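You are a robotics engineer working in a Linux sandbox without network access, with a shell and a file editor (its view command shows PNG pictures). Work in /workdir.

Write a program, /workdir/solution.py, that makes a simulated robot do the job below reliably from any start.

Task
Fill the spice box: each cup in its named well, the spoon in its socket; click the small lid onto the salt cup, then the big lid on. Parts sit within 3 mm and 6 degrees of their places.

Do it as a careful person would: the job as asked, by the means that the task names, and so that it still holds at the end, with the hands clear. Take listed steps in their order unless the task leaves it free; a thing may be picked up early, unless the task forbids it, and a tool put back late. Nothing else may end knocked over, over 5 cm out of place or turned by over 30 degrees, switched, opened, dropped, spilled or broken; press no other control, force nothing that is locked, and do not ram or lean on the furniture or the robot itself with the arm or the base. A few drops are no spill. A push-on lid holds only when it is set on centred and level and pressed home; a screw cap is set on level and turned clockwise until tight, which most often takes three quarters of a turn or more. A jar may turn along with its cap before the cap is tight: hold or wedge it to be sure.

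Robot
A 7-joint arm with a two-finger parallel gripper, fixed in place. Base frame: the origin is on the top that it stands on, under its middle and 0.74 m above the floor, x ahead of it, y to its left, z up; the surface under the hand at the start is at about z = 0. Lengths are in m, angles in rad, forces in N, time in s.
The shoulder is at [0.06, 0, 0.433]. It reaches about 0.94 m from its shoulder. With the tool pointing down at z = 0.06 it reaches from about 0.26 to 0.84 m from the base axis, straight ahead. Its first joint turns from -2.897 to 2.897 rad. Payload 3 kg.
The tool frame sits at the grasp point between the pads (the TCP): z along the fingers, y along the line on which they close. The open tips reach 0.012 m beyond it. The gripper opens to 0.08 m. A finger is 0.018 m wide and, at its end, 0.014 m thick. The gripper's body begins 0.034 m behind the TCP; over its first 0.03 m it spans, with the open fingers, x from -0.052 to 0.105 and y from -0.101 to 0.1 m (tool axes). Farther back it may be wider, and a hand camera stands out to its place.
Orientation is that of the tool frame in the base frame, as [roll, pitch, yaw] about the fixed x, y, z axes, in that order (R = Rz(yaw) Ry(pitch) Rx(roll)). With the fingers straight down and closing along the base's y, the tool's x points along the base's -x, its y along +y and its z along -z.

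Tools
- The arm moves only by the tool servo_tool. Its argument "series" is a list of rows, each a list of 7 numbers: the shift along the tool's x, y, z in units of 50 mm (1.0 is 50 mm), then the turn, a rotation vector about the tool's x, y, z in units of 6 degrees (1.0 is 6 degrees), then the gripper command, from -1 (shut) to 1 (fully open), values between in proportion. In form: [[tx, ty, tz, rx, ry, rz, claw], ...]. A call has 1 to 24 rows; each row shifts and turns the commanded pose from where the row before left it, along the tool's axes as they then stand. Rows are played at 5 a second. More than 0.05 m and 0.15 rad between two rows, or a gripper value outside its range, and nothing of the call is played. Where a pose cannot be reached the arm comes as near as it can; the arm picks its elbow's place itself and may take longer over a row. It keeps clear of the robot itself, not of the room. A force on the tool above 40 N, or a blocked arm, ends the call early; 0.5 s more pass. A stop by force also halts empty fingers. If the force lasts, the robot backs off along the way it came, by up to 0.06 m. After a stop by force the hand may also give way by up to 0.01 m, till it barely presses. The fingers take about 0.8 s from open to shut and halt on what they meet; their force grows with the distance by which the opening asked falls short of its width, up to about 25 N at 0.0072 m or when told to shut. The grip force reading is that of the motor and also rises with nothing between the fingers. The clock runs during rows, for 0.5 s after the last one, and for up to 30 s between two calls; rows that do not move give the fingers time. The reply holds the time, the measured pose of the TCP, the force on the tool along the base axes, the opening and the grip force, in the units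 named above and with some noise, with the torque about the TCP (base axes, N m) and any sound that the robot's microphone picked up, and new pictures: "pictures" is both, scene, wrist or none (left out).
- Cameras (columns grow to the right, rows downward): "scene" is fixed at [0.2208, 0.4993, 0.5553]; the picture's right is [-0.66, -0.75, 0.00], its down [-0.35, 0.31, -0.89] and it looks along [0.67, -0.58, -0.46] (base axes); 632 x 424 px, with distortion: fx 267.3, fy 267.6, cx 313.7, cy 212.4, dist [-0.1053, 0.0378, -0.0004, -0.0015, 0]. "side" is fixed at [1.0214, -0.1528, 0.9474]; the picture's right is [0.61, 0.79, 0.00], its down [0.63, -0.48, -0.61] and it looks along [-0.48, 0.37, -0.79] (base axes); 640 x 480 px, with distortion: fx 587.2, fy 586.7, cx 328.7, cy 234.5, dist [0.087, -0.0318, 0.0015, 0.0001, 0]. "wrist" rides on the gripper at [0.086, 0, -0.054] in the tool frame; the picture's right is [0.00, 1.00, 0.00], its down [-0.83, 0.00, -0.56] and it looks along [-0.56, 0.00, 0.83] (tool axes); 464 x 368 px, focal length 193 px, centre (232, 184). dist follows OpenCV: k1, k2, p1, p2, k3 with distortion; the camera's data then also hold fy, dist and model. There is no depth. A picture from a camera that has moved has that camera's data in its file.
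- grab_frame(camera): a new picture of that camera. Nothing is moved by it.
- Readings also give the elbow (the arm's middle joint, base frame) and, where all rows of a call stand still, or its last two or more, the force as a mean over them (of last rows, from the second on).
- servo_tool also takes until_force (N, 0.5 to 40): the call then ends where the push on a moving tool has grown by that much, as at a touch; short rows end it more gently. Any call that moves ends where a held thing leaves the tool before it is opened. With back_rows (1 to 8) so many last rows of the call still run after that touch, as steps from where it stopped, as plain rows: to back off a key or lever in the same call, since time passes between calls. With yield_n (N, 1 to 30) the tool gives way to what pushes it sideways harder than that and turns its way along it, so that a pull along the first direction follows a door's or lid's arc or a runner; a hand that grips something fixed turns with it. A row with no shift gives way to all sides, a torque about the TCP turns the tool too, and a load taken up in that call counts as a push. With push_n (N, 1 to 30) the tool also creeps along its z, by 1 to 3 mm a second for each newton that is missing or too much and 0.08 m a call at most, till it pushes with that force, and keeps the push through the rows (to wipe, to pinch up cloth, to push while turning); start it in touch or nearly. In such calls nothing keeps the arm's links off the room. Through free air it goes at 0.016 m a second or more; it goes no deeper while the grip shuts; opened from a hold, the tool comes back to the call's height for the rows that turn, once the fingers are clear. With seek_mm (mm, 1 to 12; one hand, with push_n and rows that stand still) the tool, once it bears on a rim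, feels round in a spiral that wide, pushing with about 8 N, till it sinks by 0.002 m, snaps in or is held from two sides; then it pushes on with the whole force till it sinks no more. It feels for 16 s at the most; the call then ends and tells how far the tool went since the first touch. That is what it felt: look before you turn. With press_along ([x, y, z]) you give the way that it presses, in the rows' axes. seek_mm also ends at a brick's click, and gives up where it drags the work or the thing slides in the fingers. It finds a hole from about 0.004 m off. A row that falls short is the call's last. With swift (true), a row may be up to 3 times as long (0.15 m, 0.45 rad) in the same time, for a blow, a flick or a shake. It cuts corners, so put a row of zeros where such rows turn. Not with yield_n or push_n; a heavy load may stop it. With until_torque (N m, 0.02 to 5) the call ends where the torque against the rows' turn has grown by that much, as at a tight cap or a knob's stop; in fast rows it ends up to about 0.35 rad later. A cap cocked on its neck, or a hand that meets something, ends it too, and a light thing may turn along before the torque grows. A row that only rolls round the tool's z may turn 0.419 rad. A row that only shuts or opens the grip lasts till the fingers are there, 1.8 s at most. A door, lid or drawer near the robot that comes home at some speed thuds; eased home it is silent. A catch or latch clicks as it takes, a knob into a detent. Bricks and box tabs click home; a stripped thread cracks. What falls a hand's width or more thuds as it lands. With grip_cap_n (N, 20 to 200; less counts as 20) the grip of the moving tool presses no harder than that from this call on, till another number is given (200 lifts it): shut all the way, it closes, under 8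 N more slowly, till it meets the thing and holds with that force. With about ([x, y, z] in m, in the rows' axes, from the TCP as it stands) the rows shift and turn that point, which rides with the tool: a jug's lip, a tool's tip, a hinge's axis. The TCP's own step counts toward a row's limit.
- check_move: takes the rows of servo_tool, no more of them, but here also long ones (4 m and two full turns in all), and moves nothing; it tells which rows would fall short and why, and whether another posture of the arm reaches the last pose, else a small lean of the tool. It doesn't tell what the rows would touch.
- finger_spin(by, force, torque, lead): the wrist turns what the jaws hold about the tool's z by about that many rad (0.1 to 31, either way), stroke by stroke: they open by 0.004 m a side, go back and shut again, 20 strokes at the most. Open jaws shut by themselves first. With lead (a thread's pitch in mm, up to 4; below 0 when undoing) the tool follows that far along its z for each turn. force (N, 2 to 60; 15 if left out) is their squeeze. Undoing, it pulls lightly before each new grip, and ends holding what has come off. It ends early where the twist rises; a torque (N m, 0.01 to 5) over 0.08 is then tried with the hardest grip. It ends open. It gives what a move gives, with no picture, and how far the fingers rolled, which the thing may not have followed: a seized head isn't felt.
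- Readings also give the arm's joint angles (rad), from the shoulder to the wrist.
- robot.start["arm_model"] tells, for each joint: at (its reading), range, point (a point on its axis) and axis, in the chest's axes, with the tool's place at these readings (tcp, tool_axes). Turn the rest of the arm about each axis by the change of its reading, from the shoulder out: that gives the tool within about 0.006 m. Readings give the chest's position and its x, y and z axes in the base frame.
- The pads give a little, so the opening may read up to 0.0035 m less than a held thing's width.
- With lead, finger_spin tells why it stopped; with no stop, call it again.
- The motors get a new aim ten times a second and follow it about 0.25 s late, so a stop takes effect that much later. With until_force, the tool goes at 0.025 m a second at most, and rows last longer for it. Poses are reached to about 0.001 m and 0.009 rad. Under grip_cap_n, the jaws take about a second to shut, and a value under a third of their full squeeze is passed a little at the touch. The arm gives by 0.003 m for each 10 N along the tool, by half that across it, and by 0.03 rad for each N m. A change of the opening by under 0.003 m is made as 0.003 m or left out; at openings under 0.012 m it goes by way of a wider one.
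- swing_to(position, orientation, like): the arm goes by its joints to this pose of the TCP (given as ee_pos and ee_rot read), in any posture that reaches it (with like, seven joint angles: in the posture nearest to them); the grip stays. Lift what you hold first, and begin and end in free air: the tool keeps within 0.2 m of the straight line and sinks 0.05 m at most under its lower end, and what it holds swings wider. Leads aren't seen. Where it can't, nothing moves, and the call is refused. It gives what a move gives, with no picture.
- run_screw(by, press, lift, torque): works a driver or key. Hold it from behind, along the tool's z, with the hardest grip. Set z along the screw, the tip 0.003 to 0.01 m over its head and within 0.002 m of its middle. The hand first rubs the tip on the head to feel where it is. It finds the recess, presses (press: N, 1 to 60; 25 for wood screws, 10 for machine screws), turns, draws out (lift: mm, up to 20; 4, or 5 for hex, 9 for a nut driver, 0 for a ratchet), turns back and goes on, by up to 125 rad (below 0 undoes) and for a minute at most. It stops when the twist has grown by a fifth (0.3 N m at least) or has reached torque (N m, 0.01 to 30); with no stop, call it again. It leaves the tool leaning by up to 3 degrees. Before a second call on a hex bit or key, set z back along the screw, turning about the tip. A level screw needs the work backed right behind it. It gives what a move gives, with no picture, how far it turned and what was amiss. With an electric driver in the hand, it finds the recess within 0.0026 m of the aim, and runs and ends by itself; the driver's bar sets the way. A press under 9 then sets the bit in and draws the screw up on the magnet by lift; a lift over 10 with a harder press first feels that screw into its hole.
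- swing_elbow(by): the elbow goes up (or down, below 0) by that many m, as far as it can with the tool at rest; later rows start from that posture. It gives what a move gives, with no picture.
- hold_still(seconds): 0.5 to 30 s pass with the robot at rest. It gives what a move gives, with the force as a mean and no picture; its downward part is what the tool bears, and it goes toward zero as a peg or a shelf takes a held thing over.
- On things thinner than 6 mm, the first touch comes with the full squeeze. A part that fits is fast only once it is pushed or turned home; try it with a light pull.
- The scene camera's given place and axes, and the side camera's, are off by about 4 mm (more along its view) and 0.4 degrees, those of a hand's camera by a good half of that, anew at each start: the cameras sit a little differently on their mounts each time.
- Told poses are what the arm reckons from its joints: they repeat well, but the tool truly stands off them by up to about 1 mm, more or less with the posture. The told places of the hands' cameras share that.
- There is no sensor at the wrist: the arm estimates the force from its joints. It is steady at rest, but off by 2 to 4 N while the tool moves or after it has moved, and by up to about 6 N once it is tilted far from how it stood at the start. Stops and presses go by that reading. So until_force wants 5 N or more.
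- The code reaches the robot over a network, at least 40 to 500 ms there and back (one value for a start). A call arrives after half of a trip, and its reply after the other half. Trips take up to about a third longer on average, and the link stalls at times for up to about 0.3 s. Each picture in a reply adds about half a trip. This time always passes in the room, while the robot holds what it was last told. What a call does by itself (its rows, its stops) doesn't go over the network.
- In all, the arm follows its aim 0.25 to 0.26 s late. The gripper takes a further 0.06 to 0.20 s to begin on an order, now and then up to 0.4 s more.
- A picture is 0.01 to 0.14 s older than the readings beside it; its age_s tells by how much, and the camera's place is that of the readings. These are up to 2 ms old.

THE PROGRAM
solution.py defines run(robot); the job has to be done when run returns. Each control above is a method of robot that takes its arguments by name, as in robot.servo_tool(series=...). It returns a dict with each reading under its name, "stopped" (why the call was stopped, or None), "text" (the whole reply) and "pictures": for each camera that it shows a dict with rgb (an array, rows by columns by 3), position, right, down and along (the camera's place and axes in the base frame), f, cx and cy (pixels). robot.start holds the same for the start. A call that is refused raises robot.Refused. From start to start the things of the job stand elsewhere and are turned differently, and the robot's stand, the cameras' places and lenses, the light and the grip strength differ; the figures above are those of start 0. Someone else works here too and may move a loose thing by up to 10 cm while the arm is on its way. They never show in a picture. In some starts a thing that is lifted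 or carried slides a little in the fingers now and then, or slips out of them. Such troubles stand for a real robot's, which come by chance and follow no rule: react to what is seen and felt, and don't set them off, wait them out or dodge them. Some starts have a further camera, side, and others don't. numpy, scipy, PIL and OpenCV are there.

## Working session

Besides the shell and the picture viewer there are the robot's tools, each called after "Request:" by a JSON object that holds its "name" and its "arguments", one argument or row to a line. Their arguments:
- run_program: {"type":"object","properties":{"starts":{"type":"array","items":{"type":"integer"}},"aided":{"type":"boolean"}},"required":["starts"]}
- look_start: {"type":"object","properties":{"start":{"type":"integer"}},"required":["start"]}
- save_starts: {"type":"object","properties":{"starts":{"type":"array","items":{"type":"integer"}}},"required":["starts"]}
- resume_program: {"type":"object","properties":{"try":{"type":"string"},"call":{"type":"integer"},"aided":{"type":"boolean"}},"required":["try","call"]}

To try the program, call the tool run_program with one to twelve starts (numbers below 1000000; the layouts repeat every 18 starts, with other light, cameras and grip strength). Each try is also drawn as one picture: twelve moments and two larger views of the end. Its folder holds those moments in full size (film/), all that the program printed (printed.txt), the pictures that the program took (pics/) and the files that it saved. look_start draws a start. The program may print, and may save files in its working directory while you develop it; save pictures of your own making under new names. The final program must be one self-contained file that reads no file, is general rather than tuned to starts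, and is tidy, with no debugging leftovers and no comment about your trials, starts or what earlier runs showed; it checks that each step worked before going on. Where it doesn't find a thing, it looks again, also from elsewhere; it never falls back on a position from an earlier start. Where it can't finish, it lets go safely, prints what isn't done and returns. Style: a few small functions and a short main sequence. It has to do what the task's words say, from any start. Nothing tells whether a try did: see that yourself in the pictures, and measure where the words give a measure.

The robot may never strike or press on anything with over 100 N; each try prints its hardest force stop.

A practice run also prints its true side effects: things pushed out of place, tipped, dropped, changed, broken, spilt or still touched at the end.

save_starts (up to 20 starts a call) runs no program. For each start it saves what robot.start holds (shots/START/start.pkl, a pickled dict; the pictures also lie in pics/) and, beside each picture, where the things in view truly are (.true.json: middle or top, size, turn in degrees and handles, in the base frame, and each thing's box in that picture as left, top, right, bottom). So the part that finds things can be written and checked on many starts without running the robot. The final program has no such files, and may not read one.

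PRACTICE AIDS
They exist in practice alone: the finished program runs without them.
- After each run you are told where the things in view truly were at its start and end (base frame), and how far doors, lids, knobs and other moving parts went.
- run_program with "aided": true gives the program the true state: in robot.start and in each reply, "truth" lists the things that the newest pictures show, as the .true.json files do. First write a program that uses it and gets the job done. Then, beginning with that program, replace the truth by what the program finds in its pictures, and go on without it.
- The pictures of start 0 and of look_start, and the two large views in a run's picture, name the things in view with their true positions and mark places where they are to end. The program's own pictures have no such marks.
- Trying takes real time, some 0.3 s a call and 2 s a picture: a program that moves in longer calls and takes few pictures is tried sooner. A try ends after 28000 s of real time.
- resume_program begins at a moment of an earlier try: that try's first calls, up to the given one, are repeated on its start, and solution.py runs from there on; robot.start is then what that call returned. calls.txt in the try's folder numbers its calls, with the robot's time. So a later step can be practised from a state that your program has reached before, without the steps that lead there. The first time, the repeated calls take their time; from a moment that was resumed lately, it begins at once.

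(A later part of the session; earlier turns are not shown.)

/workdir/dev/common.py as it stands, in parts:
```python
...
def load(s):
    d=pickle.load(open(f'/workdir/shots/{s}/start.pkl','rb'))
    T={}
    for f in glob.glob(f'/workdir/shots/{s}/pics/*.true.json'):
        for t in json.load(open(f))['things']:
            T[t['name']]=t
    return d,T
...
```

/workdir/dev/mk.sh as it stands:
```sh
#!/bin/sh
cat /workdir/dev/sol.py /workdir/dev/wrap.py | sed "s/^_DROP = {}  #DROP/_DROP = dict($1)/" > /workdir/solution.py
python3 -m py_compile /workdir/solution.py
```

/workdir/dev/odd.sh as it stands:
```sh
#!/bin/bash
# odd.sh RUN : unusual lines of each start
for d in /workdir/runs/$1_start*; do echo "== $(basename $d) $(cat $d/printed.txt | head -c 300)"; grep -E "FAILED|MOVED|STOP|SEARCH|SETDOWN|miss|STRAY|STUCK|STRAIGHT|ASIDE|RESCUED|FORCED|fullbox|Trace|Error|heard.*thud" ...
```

```bash
cd /workdir/dev; cat t19.py; cat t16.py | head -40
```

```text
from t18 import *
def one(i):
    d,n,views,j,near=setup(i); T=np.array(d['T']['centre']); out=''
    taken=np.array([SHOULDER,*(at(c,top-0.022) for c,_,r,top in j.obstacles(n) if KINDS[n] is CUP and 0.02<r<0.04)])
    if abs(near-T)[:2].max()>0.09: near=T+np.clip(near-T,-0.08,0.08)
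    for what,tk in (('true',taken),('false',np.vstack([taken,T+np.array([[0,0,0],[.02,0,0],[-.02,0,0],[0,.02,0],[0,-.02,0],[0,0,.03]])]))):
        sc,c,ax=locate_stray(views,n,near,0.1,tk,j.where["box"]); m=c-(0.0215 if KINDS[n] is CUP else 0)*ax
        out+=' | %s %.2f lean %3.0f z %.3f err %4.0f own %.3f box %.3f'%(what,sc,np.degrees(np.arccos(ax[2])),m[2],np.linalg.norm(m-T)*1000,apart(m,j.place_of(n)),apart(m,j.where['box']))
    print('%3d %-8s %3d'%(i,n,d['T']['tilt']),out,flush=True)
if __name__=='__main__':
    cv2.setNumThreads(1)
    with Pool(2) as p: p.map(one,eval(sys.argv[1]),1)
from common import *
import sol, sys, time, glob, re
from sol import *
N = {**{n: n + " cup" for n in SPICES}, "small lid": "small lid", "big lid": "big lid"}
def sets(run,s):
    out=[];cur=[]
    for e in slog(run,s):
        if e.get('pictures') and 'wrist' in e['pictures']:
            if e['tag'].startswith('rescue') and ('locate' in e['tag'] or ('/' not in e['tag'] and run<18)):
                cur.append(e)
                if len(cur)==4: out.append(cur); cur=[]
            else: cur=[]
    return out
if __name__=='__main__':
    data=[]
    for d in sorted(glob.glob('/workdir/runs/0*_start*')):
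        run,s=map(int,re.findall(r'(\d+)_start(\d+)',d)[0])
        if run<15 or not os.path.exists(d+'/log.pkl'): continue
        S=sets(run,s); last=None
        for k,E in enumerate(S):
            e=E[-1]; n=e['tag'].split('/')[0][7:]
            if n not in N or N[n] not in e['truth']: continue
            T=e['truth'][N[n]]
            key=(n,tuple(np.round(T['centre'],2)))
            if last and last[0]==key and last[1]>=2: continue
            last=(key, last[1]+1 if last and last[0]==key else 1)
            data.append(dict(run=run,s=s,k=k,name=n,T=T,where=e['where'],yaw=e['yaw'],angles=e['angles'],placed=e['placed'],mount=e['mount'],pics=[x['pictures']['wrist'] for x in E],poses=[x['pose'] for x in E],truth=e['truth']))
            print(len(data)-1,run,s,k,n,T['centre'],T['tilt'],'z %.3f'%E[0]['pose'][2], 'box %.3f'%apart(np.array(T['centre']),e['where']['box']))
    pickle.dump(data,open('strays.pkl','wb'))
```

```bash
cd /workdir/dev; ./mk.sh ""; export OMP_NUM_THREADS=1; python3 -c "
import pickle;d=pickle.load(open('strays.pkl','rb'));print(len(d))"; head -20 t18.py; time python3 t19.py "range(0,120,4)" 2>&1 | sort -n | cut -c1-125 | head -40
```

```text
197
from common import *
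import sol, sys, time
from sol import *
from multiprocessing import Pool
D=pickle.load(open('strays.pkl','rb'))
def setup(i):
    d=D[i]; n=d['name']
    views=[View(p,d['mount'],235) for p in d['pics']]
    j=Job.__new__(Job); j.where=d['where']; j.box_yaw=d['yaw']; j.angles=d['angles']; j.placed=d['placed']
    dist=0.26 if d['poses'][0][2]>0.2 else 0.186
    near=np.median([p[:3]+rotation(p).apply(CAMERA+dist*SIGHT) for p in d['poses']],0)
    return d,n,views,j,near
def support(views,c,ax):
    spread=np.repeat([0.004,0.15],3)
    v,s=fit(lambda v:[part_outline(view,CUP,v[:3],v[3:]) for view in views],[*c,*ax],spread)
    return s
def one(i):
    d,n,views,j,near=setup(i); T=np.array(d['T']['centre']); out=''
    others=[(c,r) for c,_,r,_ in j.obstacles(n) if r<0.04]
    taken=np.array([SHOULDER,*(c-0.02*UPRIGHT for c,_ in others)])
  0 mustard    0  | true 0.46 lean   1 z 0.018 err    8 own 0.438 box 0.397 | false 0.26 lean  23 z 0.040 err  159 own 0.287 
  4 turmeric   0  | true 0.41 lean   4 z 0.027 err    2 own 0.002 box 0.068 | false 0.22 lean 157 z 0.036 err   63 own 0.062 
  8 salt      77  | true 0.44 lean  78 z 0.035 err    1 own 0.283 box 0.283 | false 0.22 lean  43 z 0.079 err  191 own 0.449 
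 12 salt      25  | true 0.30 lean  59 z 0.038 err  236 own 0.060 box 0.060 | false 0.30 lean  59 z 0.038 err  236 own 0.060 
 16 salt       0  | true 0.47 lean   9 z 0.024 err    4 own 0.397 box 0.397 | false 0.28 lean  30 z 0.043 err  167 own 0.232 
 20 turmeric   0  | true 0.47 lean   1 z 0.023 err    3 own 0.290 box 0.227 | false 0.15 lean 140 z 0.067 err   82 own 0.360 
 24 lentils    0  | true 0.46 lean   1 z 0.023 err    3 own 0.179 box 0.226 | false 0.14 lean 135 z 0.042 err   83 own 0.229 
 28 chilli   165  | true 0.33 lean 168 z 0.032 err    1 own 0.197 box 0.232 | false 0.10 lean 125 z 0.040 err  101 own 0.197 
 32 salt       0  | true 0.42 lean   2 z 0.023 err    1 own 0.154 box 0.154 | false 0.38 lean  19 z 0.031 err   87 own 0.234 
 36 mustard    0  | true 0.45 lean   3 z 0.021 err    1 own 0.208 box 0.154 | false 0.32 lean  13 z 0.030 err   85 own 0.280 
 40 lentils   56  | true 0.47 lean  56 z 0.039 err    1 own 0.066 box 0.070 | false 0.18 lean 147 z 0.038 err   62 own 0.109 
 44 cumin      0  | true 0.43 lean   2 z 0.026 err    2 own 0.066 box 0.067 | false 0.24 lean  33 z 0.037 err   61 own 0.006 
 48 fennel    35  | true 0.46 lean  36 z 0.036 err    2 own 0.115 box 0.181 | false 0.18 lean  76 z 0.032 err   91 own 0.024 
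 52 cumin     45  | true 0.44 lean  46 z 0.038 err    2 own 0.065 box 0.068 | false 0.21 lean  46 z 0.038 err   60 own 0.006 
 56 fennel     0  | true 0.44 lean   2 z 0.023 err    3 own 0.264 box 0.331 | false 0.16 lean  38 z 0.041 err   95 own 0.209 
 60 turmeric  92  | true 0.42 lean  93 z 0.043 err    2 own 0.128 box 0.069 | false 0.17 lean 177 z 0.029 err   79 own 0.074 
 64 salt       0  | true 0.44 lean   2 z 0.027 err    1 own 0.386 box 0.386 | false 0.16 lean  51 z 0.044 err  115 own 0.280 
 68 mustard   36  | true 0.48 lean  37 z 0.057 err    1 own 0.116 box 0.060 | false 0.20 lean  43 z 0.062 err   69 own 0.069 
 72 turmeric  88  | true 0.40 lean  86 z 0.044 err    1 own 0.128 box 0.069 | false 0.16 lean 178 z 0.028 err   81 own 0.074 
 76 salt      90  | true 0.39 lean  89 z 0.028 err    1 own 0.143 box 0.143 | false 0.23 lean  57 z 0.039 err   71 own 0.078 
 80 chilli     0  | true 0.42 lean   2 z 0.026 err    2 own 0.001 box 0.067 | false 0.19 lean 161 z 0.035 err   58 own 0.057 
 84 mustard    0  | true 0.43 lean   1 z 0.022 err    4 own 0.519 box 0.478 | false 0.12 lean  77 z 0.028 err  108 own 0.455 
 88 cumin      0  | true 0.44 lean   3 z 0.022 err    4 own 0.320 box 0.294 | false 0.16 lean  86 z 0.031 err   78 own 0.298 
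 92 turmeric   0  | true 0.43 lean   3 z 0.027 err    2 own 0.066 box 0.000 | false 0.18 lean   9 z 0.031 err   57 own 0.011 
 96 lentils   11  | true 0.45 lean  12 z 0.027 err    4 own 0.134 box 0.185 | false 0.14 lean 135 z 0.039 err  103 own 0.210 
100 cumin      0  | true 0.45 lean   3 z 0.021 err    2 own 0.170 box 0.144 | false 0.20 lean  63 z 0.033 err   61 own 0.173 
104 chilli     0  | true 0.45 lean   1 z 0.024 err    2 own 0.223 box 0.220 | false 0.13 lean 132 z 0.042 err   90 own 0.221 
108 salt       0  | true 0.42 lean   1 z 0.021 err    2 own 0.145 box 0.145 | false 0.19 lean  36 z 0.048 err   83 own 0.072 
112 lentils   73  | true 0.45 lean  73 z 0.038 err    1 own 0.067 box 0.067 | false 0.20 lean  32 z 0.036 err   60 own 0.007 
116 fennel    61  | true 0.45 lean  61 z 0.037 err    1 own 0.070 box 0.135 | false 0.23 lean  33 z 0.037 err   66 own 0.004 
real	5m39.613s
user	9m44.582s
sys	1m21.465s
```

Request:
{"name": "run_program", "arguments": {
  "starts": [244,129,130,131,132,133,134,135,136,137,138,139],
  "aided": true
}}

```text
start 244: the program ran to its end; ended at 403 s after 188 calls; force stops 0; side effects: none; picture: runs/034_start244/film.png
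truly, at the start (base frame, m): spice box middle [0.557, 0.141, 0.027], turned 46.0 degrees; salt cup middle [0.334, -0.179, 0.026], turned 45.0 degrees; turmeric cup middle [0.387, 0.009, 0.026], turned 45.0 degrees; mustard cup middle [0.274, -0.239, 0.026], turned 45.0 degrees; lentils cup middle [0.327, -0.051, 0.026], turned 45.0 degrees; fennel cup middle [0.207, -0.171, 0.026], turned 45.0 degrees; chilli cup middle [0.267, -0.111, 0.026], turned 45.0 degrees; cumin cup middle [0.395, -0.119, 0.026], turned 45.0 degrees; spice spoon middle [0.456, 0.011, 0.032], turned 45.0 degrees; small lid middle [0.456, -0.06, 0.015], turned 45.0 degrees; big lid middle [0.795, 0.31, 0.024], turned 26.0 degrees; blue tray middle [0.339, -0.106, 0.014], turned 45.0 degrees
truly, at the end (base frame, m): spice box middle [0.556, 0.14, 0.027], turned 46.0 degrees; salt cup middle [0.555, 0.139, 0.028], turned 95.0 degrees; turmeric cup middle [0.602, 0.188, 0.028], turned 65.0 degrees; mustard cup middle [0.536, 0.204, 0.028], turned 13.0 degrees; lentils cup middle [0.49, 0.155, 0.028], turned 73.0 degrees; fennel cup middle [0.509, 0.091, 0.028], turned 100.0 degrees; chilli cup middle [0.574, 0.075, 0.028], turned 120.0 degrees; cumin cup middle [0.62, 0.124, 0.028], turned 75.0 degrees; spice spoon middle [0.493, 0.199, 0.034], turned 47.0 degrees; small lid middle [0.555, 0.139, 0.053], turned 70.0 degrees; big lid middle [0.556, 0.14, 0.068], turned 31.0 degrees; blue tray middle [0.339, -0.106, 0.014], turned 45.0 degrees

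start 129: the program ran to its end; ended at 541 s after 237 calls; force stops 0; side effects: none; picture: runs/034_start129/film.png
truly, at the start (base frame, m): spice box middle [0.35, 0.039, 0.027], turned 139.0 degrees; salt cup middle [0.705, -0.189, 0.026], turned 131.0 degrees; turmeric cup middle [0.52, -0.124, 0.026], turned 131.0 degrees; mustard cup middle [0.761, -0.253, 0.026], turned 131.0 degrees; lentils cup middle [0.577, -0.188, 0.026], turned 131.0 degrees; fennel cup middle [0.689, -0.316, 0.026], turned 131.0 degrees; chilli cup middle [0.633, -0.252, 0.026], turned 131.0 degrees; cumin cup middle [0.649, -0.125, 0.026], turned 131.0 degrees; spice spoon middle [0.524, -0.055, 0.032], turned 131.0 degrees; small lid middle [0.594, -0.06, 0.015], turned 131.0 degrees; big lid middle [0.165, 0.271, 0.024], turned 123.0 degrees
truly, at the end (base frame, m): spice box middle [0.349, 0.04, 0.027], turned 140.0 degrees; salt cup middle [0.349, 0.04, 0.028], turned 156.0 degrees; turmeric cup middle [0.298, 0.082, 0.028], turned 165.0 degrees; mustard cup middle [0.286, 0.016, 0.028], turned 103.0 degrees; lentils cup middle [0.337, -0.027, 0.028], turned 145.0 degrees; fennel cup middle [0.401, -0.004, 0.028], turned 156.0 degrees; chilli cup middle [0.413, 0.062, 0.028], turned 167.0 degrees; cumin cup middle [0.362, 0.105, 0.028], turned 162.0 degrees; spice spoon middle [0.294, -0.027, 0.034], turned 139.0 degrees; small lid middle [0.349, 0.04, 0.053], turned 147.0 degrees; big lid middle [0.349, 0.04, 0.068], turned -97.0 degrees; blue tray middle [0.632, -0.179, 0.014], turned 131.0 degrees

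start 130: the program ran to its end; ended at 434 s after 216 calls; force stops 0; side effects: none; picture: runs/034_start130/film.png
truly, at the start (base frame, m): spice box middle [0.244, 0.29, 0.027], turned 87.0 degrees; salt cup middle [0.359, -0.106, 0.026], turned 87.0 degrees; turmeric cup middle [0.273, 0.069, 0.026], turned 87.0 degrees; mustard cup middle [0.354, -0.191, 0.026], turned 87.0 degrees; lentils cup middle [0.268, -0.015, 0.026], turned 87.0 degrees; fennel cup middle [0.258, -0.185, 0.026], turned 87.0 degrees; chilli cup middle [0.263, -0.1, 0.026], turned 87.0 degrees; cumin cup middle [0.364, -0.021, 0.026], turned 87.0 degrees; spice spoon middle [0.324, 0.117, 0.032], turned 87.0 degrees; small lid middle [0.371, 0.064, 0.015], turned 87.0 degrees; big lid middle [0.301, 0.581, 0.024], turned 64.0 degrees
truly, at the end (base frame, m): spice box middle [0.242, 0.288, 0.027], turned 88.0 degrees; salt cup middle [0.242, 0.289, 0.028], turned 161.0 degrees; turmeric cup middle [0.244, 0.355, 0.028], turned 142.0 degrees; mustard cup middle [0.185, 0.324, 0.028], turned -173.0 degrees; lentils cup middle [0.183, 0.256, 0.028], turned 147.0 degrees; fennel cup middle [0.239, 0.222, 0.028], turned -178.0 degrees; chilli cup middle [0.298, 0.253, 0.028], turned -104.0 degrees; cumin cup middle [0.301, 0.321, 0.028], turned 142.0 degrees; spice spoon middle [0.156, 0.29, 0.034], turned 90.0 degrees; small lid middle [0.242, 0.289, 0.053], turned 132.0 degrees; big lid middle [0.242, 0.288, 0.068], turned 54.0 degrees; blue tray middle [0.314, -0.048, 0.014], turned 87.0 degrees

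start 131: the program ran to its end; ended at 368 s after 212 calls; force stops 0; side effects: none; picture: runs/034_start131/film.png
truly, at the start (base frame, m): spice box middle [0.254, 0.505, 0.027], turned 95.0 degrees; salt cup middle [0.363, 0.11, 0.026], turned 90.0 degrees; turmeric cup middle [0.267, 0.28, 0.026], turned 90.0 degrees; mustard cup middle [0.363, 0.025, 0.026], turned 90.0 degrees; lentils cup middle [0.267, 0.195, 0.026], turned 90.0 degrees; fennel cup middle [0.267, 0.025, 0.026], turned 90.0 degrees; chilli cup middle [0.267, 0.11, 0.026], turned 90.0 degrees; cumin cup middle [0.363, 0.195, 0.026], turned 90.0 degrees; spice spoon middle [0.315, 0.33, 0.032], turned 90.0 degrees; small lid middle [0.365, 0.28, 0.015], turned 90.0 degrees; big lid middle [0.285, 0.781, 0.024], turned 93.0 degrees; blue tray middle [0.315, 0.165, 0.014], turned 90.0 degrees
truly, at the end (base frame, m): spice box middle [0.255, 0.504, 0.027], turned 95.0 degrees; salt cup middle [0.255, 0.504, 0.028], turned 140.0 degrees; turmeric cup middle [0.249, 0.57, 0.028], turned 106.0 degrees; mustard cup middle [0.193, 0.533, 0.028], turned 161.0 degrees; lentils cup middle [0.199, 0.466, 0.028], turned 110.0 degrees; fennel cup middle [0.261, 0.437, 0.028], turned 174.0 degrees; chilli cup middle [0.316, 0.475, 0.028], turned 170.0 degrees; cumin cup middle [0.309, 0.542, 0.028], turned 123.0 degrees; spice spoon middle [0.169, 0.497, 0.034], turned 94.0 degrees; small lid middle [0.255, 0.504, 0.053], turned 115.0 degrees; big lid middle [0.255, 0.504, 0.068], turned -62.0 degrees; blue tray middle [0.315, 0.165, 0.014], turned 90.0 degrees

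start 132: the program ran to its end; ended at 470 s after 207 calls; force stops 0; side effects: none; picture: runs/034_start132/film.png
truly, at the start (base frame, m): spice box middle [0.548, 0.282, 0.027], turned 50.0 degrees; salt cup middle [0.334, -0.037, 0.026], turned 45.0 degrees; turmeric cup middle [0.387, 0.151, 0.026], turned 45.0 degrees; mustard cup middle [0.274, -0.098, 0.026], turned 45.0 degrees; lentils cup middle [0.327, 0.091, 0.026], turned 45.0 degrees; fennel cup middle [0.206, -0.03, 0.026], turned 45.0 degrees; chilli cup middle [0.267, 0.03, 0.026], turned 45.0 degrees; cumin cup middle [0.395, 0.023, 0.026], turned 45.0 degrees; spice spoon middle [0.456, 0.152, 0.032], turned 45.0 degrees; small lid middle [0.456, 0.081, 0.015], turned 45.0 degrees; big lid middle [0.782, 0.448, 0.024], turned 36.0 degrees; blue tray middle [0.339, 0.035, 0.014], turned 45.0 degrees
truly, at the end (base frame, m): spice box middle [0.548, 0.282, 0.027], turned 50.0 degrees; salt cup middle [0.548, 0.282, 0.028], turned 12.0 degrees; turmeric cup middle [0.59, 0.334, 0.028], turned 50.0 degrees; mustard cup middle [0.525, 0.346, 0.028], turned 50.0 degrees; lentils cup middle [0.481, 0.294, 0.028], turned 60.0 degrees; fennel cup middle [0.505, 0.23, 0.028], turned -76.0 degrees; chilli cup middle [0.57, 0.22, 0.028], turned 135.0 degrees; cumin cup middle [0.613, 0.271, 0.028], turned 65.0 degrees; spice spoon middle [0.482, 0.338, 0.034], turned 49.0 degrees; small lid middle [0.548, 0.282, 0.053], turned 65.0 degrees; big lid middle [0.548, 0.282, 0.068], turned -128.0 degrees; blue tray middle [0.34, 0.035, 0.014], turned 45.0 degrees

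start 133: the program ran to its end; ended at 568 s after 229 calls; force stops 0; side effects: none; picture: runs/034_start133/film.png
truly, at the start (base frame, m): spice box middle [0.505, -0.258, 0.027], turned -1.0 degrees; salt cup middle [0.093, -0.358, 0.026], turned -2.0 degrees; turmeric cup middle [0.267, -0.269, 0.026], turned -2.0 degrees; mustard cup middle [0.008, -0.355, 0.026], turned -2.0 degrees; lentils cup middle [0.182, -0.266, 0.026], turned -2.0 degrees; fennel cup middle [0.012, -0.259, 0.026], turned -2.0 degrees; chilli cup middle [0.097, -0.262, 0.026], turned -2.0 degrees; cumin cup middle [0.178, -0.362, 0.026], turned -2.0 degrees; spice spoon middle [0.315, -0.319, 0.032], turned -2.0 degrees; small lid middle [0.263, -0.367, 0.015], turned -2.0 degrees; big lid middle [0.77, -0.272, 0.024], turned -9.0 degrees
truly, at the end (base frame, m): spice box middle [0.504, -0.258, 0.027], turned -2.0 degrees; salt cup middle [0.504, -0.259, 0.028], turned 58.0 degrees; turmeric cup middle [0.571, -0.26, 0.028], turned 23.0 degrees; mustard cup middle [0.54, -0.201, 0.028], turned 73.0 degrees; lentils cup middle [0.472, -0.199, 0.028], turned -38.0 degrees; fennel cup middle [0.436, -0.256, 0.028], turned 65.0 degrees; chilli cup middle [0.468, -0.315, 0.028], turned 42.0 degrees; cumin cup middle [0.535, -0.317, 0.028], turned 33.0 degrees; spice spoon middle [0.507, -0.172, 0.034], turned -1.0 degrees; small lid middle [0.504, -0.259, 0.053], turned 27.0 degrees; big lid middle [0.504, -0.258, 0.068], turned -19.0 degrees; blue tray middle [0.15, -0.313, 0.014], turned -3.0 degrees

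start 134: the program ran to its end; ended at 336 s after 181 calls; force stops 0; side effects: none; picture: runs/034_start134/film.png
truly, at the start (base frame, m): spice box middle [0.563, 0.141, 0.027], turned 41.0 degrees; salt cup middle [0.334, -0.179, 0.026], turned 45.0 degrees; turmeric cup middle [0.387, 0.009, 0.026], turned 45.0 degrees; mustard cup middle [0.274, -0.239, 0.026], turned 45.0 degrees; lentils cup middle [0.327, -0.051, 0.026], turned 45.0 degrees; fennel cup middle [0.207, -0.171, 0.026], turned 45.0 degrees; chilli cup middle [0.267, -0.111, 0.026], turned 45.0 degrees; cumin cup middle [0.395, -0.119, 0.026], turned 45.0 degrees; spice spoon middle [0.456, 0.011, 0.032], turned 45.0 degrees; small lid middle [0.456, -0.06, 0.015], turned 45.0 degrees; big lid middle [0.73, 0.324, 0.024], turned 47.0 degrees; blue tray middle [0.339, -0.106, 0.014], turned 45.0 degrees
truly, at the end (base frame, m): spice box middle [0.562, 0.141, 0.027], turned 42.0 degrees; salt cup middle [0.562, 0.142, 0.028], turned 95.0 degrees; turmeric cup middle [0.611, 0.185, 0.028], turned 60.0 degrees; mustard cup middle [0.548, 0.207, 0.028], turned 116.0 degrees; lentils cup middle [0.498, 0.163, 0.028], turned 5.0 degrees; fennel cup middle [0.512, 0.097, 0.028], turned 95.0 degrees; chilli cup middle [0.575, 0.075, 0.028], turned 115.0 degrees; cumin cup middle [0.625, 0.12, 0.028], turned 85.0 degrees; spice spoon middle [0.504, 0.206, 0.034], turned 41.0 degrees; small lid middle [0.562, 0.142, 0.053], turned 70.0 degrees; big lid middle [0.562, 0.141, 0.068], turned 37.0 degrees; blue tray middle [0.339, -0.106, 0.014], turned 45.0 degrees

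start 135: the program ran to its end; ended at 401 s after 191 calls; force stops 0; side effects: none; picture: runs/034_start135/film.png
truly, at the start (base frame, m): spice box middle [0.541, 0.244, 0.027], turned 51.0 degrees; salt cup middle [0.312, -0.117, 0.026], turned 39.0 degrees; turmeric cup middle [0.385, 0.064, 0.026], turned 39.0 degrees; mustard cup middle [0.245, -0.17, 0.026], turned 39.0 degrees; lentils cup middle [0.318, 0.011, 0.026], turned 39.0 degrees; fennel cup middle [0.185, -0.095, 0.026], turned 39.0 degrees; chilli cup middle [0.252, -0.042, 0.026], turned 39.0 degrees; cumin cup middle [0.378, -0.064, 0.026], turned 39.0 degrees; spice spoon middle [0.454, 0.058, 0.032], turned 39.0 degrees; small lid middle [0.446, -0.013, 0.015], turned 39.0 degrees; big lid middle [0.728, 0.422, 0.024], turned 45.0 degrees; blue tray middle [0.325, -0.045, 0.014], turned 39.0 degrees
truly, at the end (base frame, m): spice box middle [0.541, 0.243, 0.027], turned 51.0 degrees; salt cup middle [0.541, 0.243, 0.028], turned 87.0 degrees; turmeric cup middle [0.583, 0.295, 0.028], turned 60.0 degrees; mustard cup middle [0.517, 0.306, 0.028], turned 10.0 degrees; lentils cup middle [0.474, 0.254, 0.028], turned 69.0 degrees; fennel cup middle [0.498, 0.191, 0.028], turned 74.0 degrees; chilli cup middle [0.565, 0.18, 0.028], turned 133.0 degrees; cumin cup middle [0.607, 0.232, 0.028], turned 73.0 degrees; spice spoon middle [0.475, 0.298, 0.034], turned 51.0 degrees; small lid middle [0.541, 0.243, 0.053], turned 69.0 degrees; big lid middle [0.541, 0.243, 0.068], turned 40.0 degrees; blue tray middle [0.325, -0.045, 0.014], turned 38.0 degrees

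start 136: the program ran to its end; ended at 658 s after 264 calls; force stops 0; side effects: none; picture: runs/034_start136/film.png
truly, at the start (base frame, m): spice box middle [0.557, 0.141, 0.027], turned 46.0 degrees; salt cup middle [0.334, -0.179, 0.026], turned 45.0 degrees; turmeric cup middle [0.387, 0.009, 0.026], turned 45.0 degrees; mustard cup middle [0.274, -0.239, 0.026], turned 45.0 degrees; lentils cup middle [0.327, -0.051, 0.026], turned 45.0 degrees; fennel cup middle [0.207, -0.171, 0.026], turned 45.0 degrees; chilli cup middle [0.267, -0.111, 0.026], turned 45.0 degrees; cumin cup middle [0.395, -0.119, 0.026], turned 45.0 degrees; spice spoon middle [0.456, 0.011, 0.032], turned 45.0 degrees; small lid middle [0.456, -0.06, 0.015], turned 45.0 degrees; big lid middle [0.795, 0.31, 0.024], turned 26.0 degrees; blue tray middle [0.339, -0.106, 0.014], turned 45.0 degrees
truly, at the end (base frame, m): spice box middle [0.556, 0.142, 0.027], turned 46.0 degrees; salt cup middle [0.556, 0.142, 0.028], turned 98.0 degrees; turmeric cup middle [0.602, 0.191, 0.028], turned 65.0 degrees; mustard cup middle [0.538, 0.206, 0.028], turned 121.0 degrees; lentils cup middle [0.491, 0.158, 0.028], turned 126.0 degrees; fennel cup middle [0.51, 0.094, 0.028], turned 95.0 degrees; chilli cup middle [0.574, 0.077, 0.028], turned 121.0 degrees; cumin cup middle [0.621, 0.126, 0.028], turned 75.0 degrees; spice spoon middle [0.493, 0.201, 0.034], turned 46.0 degrees; small lid middle [0.556, 0.142, 0.053], turned 74.0 degrees; big lid middle [0.556, 0.142, 0.068], turned 31.0 degrees; blue tray middle [0.339, -0.106, 0.014], turned 45.0 degrees

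start 137: the program ran to its end; ended at 352 s after 188 calls; force stops 0; side effects: none; picture: runs/034_start137/film.png
truly, at the start (base frame, m): spice box middle [0.523, 0.313, 0.027], turned 49.0 degrees; salt cup middle [0.334, -0.037, 0.026], turned 45.0 degrees; turmeric cup middle [0.387, 0.151, 0.026], turned 45.0 degrees; mustard cup middle [0.274, -0.098, 0.026], turned 45.0 degrees; lentils cup middle [0.327, 0.091, 0.026], turned 45.0 degrees; fennel cup middle [0.206, -0.03, 0.026], turned 45.0 degrees; chilli cup middle [0.267, 0.03, 0.026], turned 45.0 degrees; cumin cup middle [0.395, 0.023, 0.026], turned 45.0 degrees; spice spoon middle [0.456, 0.152, 0.032], turned 45.0 degrees; small lid middle [0.456, 0.081, 0.015], turned 45.0 degrees; big lid middle [0.734, 0.476, 0.024], turned 46.0 degrees; blue tray middle [0.339, 0.035, 0.014], turned 45.0 degrees
truly, at the end (base frame, m): spice box middle [0.523, 0.313, 0.027], turned 49.0 degrees; salt cup middle [0.523, 0.313, 0.028], turned 85.0 degrees; turmeric cup middle [0.567, 0.363, 0.028], turned 55.0 degrees; mustard cup middle [0.501, 0.377, 0.028], turned 50.0 degrees; lentils cup middle [0.457, 0.326, 0.028], turned 65.0 degrees; fennel cup middle [0.478, 0.262, 0.028], turned -75.0 degrees; chilli cup middle [0.545, 0.249, 0.028], turned 135.0 degrees; cumin cup middle [0.589, 0.3, 0.028], turned 70.0 degrees; spice spoon middle [0.458, 0.369, 0.034], turned 50.0 degrees; small lid middle [0.523, 0.313, 0.053], turned 69.0 degrees; big lid middle [0.523, 0.313, 0.068], turned -119.0 degrees; blue tray middle [0.34, 0.035, 0.014], turned 45.0 degrees

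start 138: the program ran to its end; ended at 382 s after 179 calls; force stops 0; side effects: none; picture: runs/034_start138/film.png
truly, at the start (base frame, m): spice box middle [0.316, 0.278, 0.027], turned -159.0 degrees; salt cup middle [0.724, 0.356, 0.026], turned 174.0 degrees; turmeric cup middle [0.545, 0.277, 0.026], turned 174.0 degrees; mustard cup middle [0.808, 0.347, 0.026], turned 174.0 degrees; lentils cup middle [0.629, 0.269, 0.026], turned 174.0 degrees; fennel cup middle [0.799, 0.252, 0.026], turned 174.0 degrees; chilli cup middle [0.714, 0.26, 0.026], turned 174.0 degrees; cumin cup middle [0.639, 0.364, 0.026], turned 174.0 degrees; spice spoon middle [0.5, 0.33, 0.032], turned 174.0 degrees; small lid middle [0.555, 0.375, 0.015], turned 174.0 degrees; big lid middle [0.023, 0.31, 0.024], turned 173.0 degrees; blue tray middle [0.664, 0.313, 0.014], turned 174.0 degrees
truly, at the end (base frame, m): spice box middle [0.317, 0.279, 0.027], turned -159.0 degrees; salt cup middle [0.317, 0.279, 0.028], turned -166.0 degrees; turmeric cup middle [0.254, 0.255, 0.028], turned -162.0 degrees; mustard cup middle [0.307, 0.213, 0.028], turned 54.0 degrees; lentils cup middle [0.37, 0.237, 0.028], turned -174.0 degrees; fennel cup middle [0.38, 0.303, 0.028], turned -161.0 degrees; chilli cup middle [0.328, 0.344, 0.028], turned -155.0 degrees; cumin cup middle [0.265, 0.322, 0.028], turned -160.0 degrees; spice spoon middle [0.347, 0.199, 0.034], turned -159.0 degrees; small lid middle [0.317, 0.279, 0.053], turned -176.0 degrees; big lid middle [0.317, 0.279, 0.068], turned -6.0 degrees; blue tray middle [0.664, 0.314, 0.014], turned 174.0 degrees

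start 139: the program ran to its end; ended at 376 s after 184 calls; force stops 0; side effects: none; picture: runs/034_start139/film.png
truly, at the start (base frame, m): spice box middle [0.334, 0.306, 0.027], turned -176.0 degrees; salt cup middle [0.72, 0.372, 0.026], turned -175.0 degrees; turmeric cup middle [0.559, 0.262, 0.026], turned -175.0 degrees; mustard cup middle [0.804, 0.38, 0.026], turned -175.0 degrees; lentils cup middle [0.644, 0.269, 0.026], turned -175.0 degrees; fennel cup middle [0.813, 0.285, 0.026], turned -175.0 degrees; chilli cup middle [0.728, 0.277, 0.026], turned -175.0 degrees; cumin cup middle [0.635, 0.365, 0.026], turned -175.0 degrees; spice spoon middle [0.505, 0.305, 0.032], turned -175.0 degrees; small lid middle [0.55, 0.359, 0.015], turned -175.0 degrees; big lid middle [0.06, 0.293, 0.024], turned 173.0 degrees; blue tray middle [0.669, 0.32, 0.014], turned -175.0 degrees
truly, at the end (base frame, m): spice box middle [0.334, 0.306, 0.027], turned -176.0 degrees; salt cup middle [0.334, 0.305, 0.028], turned -154.0 degrees; turmeric cup middle [0.267, 0.301, 0.028], turned -145.0 degrees; mustard cup middle [0.304, 0.245, 0.028], turned 45.0 degrees; lentils cup middle [0.372, 0.249, 0.028], turned -160.0 degrees; fennel cup middle [0.401, 0.309, 0.028], turned 180.0 degrees; chilli cup middle [0.364, 0.365, 0.028], turned -144.0 degrees; cumin cup middle [0.298, 0.361, 0.028], turned -135.0 degrees; spice spoon middle [0.34, 0.22, 0.034], turned -176.0 degrees; small lid middle [0.334, 0.305, 0.053], turned -163.0 degrees; big lid middle [0.334, 0.306, 0.068], turned -17.0 degrees; blue tray middle [0.669, 0.32, 0.014], turned -175.0 degrees
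```

```bash
cd /workdir/dev; cp sol.py sol_v7.py; for r in 033 034; do ./odd.sh $r 120 | grep -vE "miss|fullbox|SETDOWN|SEARCH (fennel|spoon)|STRAIGHT|STOP +contact|RESCUED" | grep -E "==|FAILED|STUCK|SEARCH|STRAY|Trace|MOVED|thud" | grep -v "^ *[0-9.]* *seat FAILED" | awk '/^==/{printf "\n%s:",$2; next}{printf " [%s %s %s %s]",$2,$3,$4,($2=="STRAY"? $(NF-2)" "$NF:"")}'; done
```

```text
033_start10: [SEARCH big lid ] [MOVED turmeric cup ] [pick FAILED [0.3872 ]
033_start116:
033_start124: [STRAY cumin [ 1 0] [MOVED cumin cup ] [MOVED cumin cup ] [pick FAILED [ ]
033_start125: [STRAY cumin [-0.0135 0 0] [STRAY small lid 4 0]
033_start126: [MOVED big lid ]
033_start127:
033_start128: [MOVED chilli cup ] [MOVED chilli cup ] [pick FAILED [0.2662 ]
033_start129: [SEARCH big lid ] [STUCK the big ] [SEARCH big lid ] [STUCK the big ] [SEARCH big lid ] [STUCK the big ] [SEARCH big lid ] [STUCK the big ]
033_start218: [MOVED mustard cup ] [MOVED big lid ] [MOVED big lid ] [pick FAILED [0.7445 ]
033_start219: [STRAY lentils [ 1 0] [STRAY fennel [ 1 0]
033_start244: [SEARCH box [-0.3934 ] [SEARCH box [-0.1643 ] [SEARCH box [-0.152 ] [STUCK the box ]
033_start253:
034_start129: [MOVED mustard cup ] [pick FAILED [ ] [STRAY big lid 11 12] [STRAY big lid 0 0]
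034_start130:
034_start131:
034_start132: [MOVED salt cup ] [MOVED salt cup ] [pick FAILED [ ] [MOVED big lid ]
034_start133: [MOVED lentils cup ] [MOVED lentils cup ] [pick FAILED [ ] [STRAY cumin [ 0 0] [STRAY fennel [ 0 0]
034_start134: [MOVED lentils cup ] [MOVED lentils cup ] [pick FAILED [ ]
034_start135: [MOVED mustard cup ] [MOVED mustard cup ] [pick FAILED [ ]
034_start136: [STRAY lentils [0.4359 70 70] [pick FAILED [0.4397 ] [STRAY lentils [0.436 70 70] [MOVED lentils cup ] [STRAY lentils [0.3863 2 0]
034_start137:
034_start138: [in_place FAILED sup ]
034_start139:
034_start244: [MOVED mustard cup ] [pick FAILED [ ]
```

```bash
cd /workdir/dev; grep -A22 "PART small lid" ../runs/033_start125/dbg.txt | cut -c1-150 | head -24; grep -B3 -A3 "in_place FAILED" ../runs/034_start138/dbg.txt | cut -c1-150; cat ../runs/*/dbg.txt | grep -c FORCED; for d in ../runs/*/; do grep -q FORCED $d/dbg.txt 2>/dev/null || grep -h "  STRAY" $d/dbg.txt 2>/dev/null | awk '{print $3}' | uniq; done | sort | uniq -c
```

```text
 360.8 PART small lid [ 0.0454 -0.4196  0.014 ] err [-0.6  1.4] sup 0.96
 369.1   STOP stopped in row 7: the held thing left the tool; the commanded pose is now the measured one [0.0456, -0.4178, 0.0889]
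 369.1   resync [ 0.0456 -0.4178  0.0889] h+17 t+0 r0.418 [-1.4  0.5 -0.1  2.6  0.5  0.1 -0.7]
 390.5   stray 0.45 small lid [ 0.0481 -0.4214  0.0146] err [0. 1. 1.] lean 3 true 0
 419.4   stray 0.46 small lid [ 0.0477 -0.4214  0.0132] err [-0.  1. -1.] lean 4 true 0
 419.4   STRAY small lid [ 0.0474 -0.4213  0.0135] err [-1.  1. -1.] lean 4 true 0
 419.4   RESCUED small lid False
 431.0 PART small lid [ 0.0475 -0.4213  0.0135] err [-0.5  0.7] sup 0.96
 439.4   pick ok [ 0.0475 -0.4213  0.0275] h+17 t+0 r0.421 off [  0.2   0.  -13.6] q [-0.9  0.6 -0.5  2.5  1.1  0.3 -1.1]
 443.1   box ok [ 0.2566 -0.5176] 20.03 err [-0.4  1.4] sup 0.71
 448.0   heard snap
 448.0     poke ok [ 0.7 -0.7 -1. ]
 450.1   seat ok [ 0.2569 -0.5173  0.066 ] h+19 t+0 r0.553
 452.6   box ok [ 0.2566 -0.5178] 20.05 err [-0.4  1.2] sup 0.89
 452.6   in_place ok sup 1.00 [0.257, -0.519, 0.053] 0
 456.3   drawn r 0.821
 459.4   box ok [ 0.257  -0.5179] 19.89 err [-0.   1.1] sup 0.92
 459.4   fullbox
 466.9 PART big lid [ 0.4233 -0.7334  0.02  ] err [-0.7  0.6] sup 0.98
 475.2   pick ok [ 0.4233 -0.7334  0.0462] h+164 t-30 r0.818 off [ -0.3   0.  -26.6] q [-1.1  1.2 -0.1  1.2 -0.4  0.3 -2.5]
 486.4   heard snap
 486.4     poke ok [ 1.4 -2.5 -7.1]
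 489.0   seat ok [ 0.257  -0.5179  0.0901] h+19 t-30 r0.554
 491.9   in_place ok sup 0.98 [0.257, -0.519, 0.068] 0
 297.9     poke ok [ 0.7 -0.1  0.9]
 300.3   seat ok [0.3481 0.1987 0.067 ] h-13 t+0 r0.350
 302.9   box ok [0.3171 0.2787] 21.07 err [ 0.1 -0.3] sup 0.86
 302.9   in_place FAILED sup 0.86 [0.347, 0.198, 0.034] 0
 308.0   box ok [0.3176 0.2784] 21.15 err [ 0.6 -0.6] sup 0.97
 308.0   in_place ok sup 0.97 [0.347, 0.198, 0.034] 0
 312.5 PART small lid [0.5555 0.3759 0.014 ] err [0.5 0.9] sup 0.98
52
      3 big
      1 chilli
      7 cumin
      4 fennel
      3 lentils
      2 mustard
      3 salt
      1 small
      3 turmeric
```

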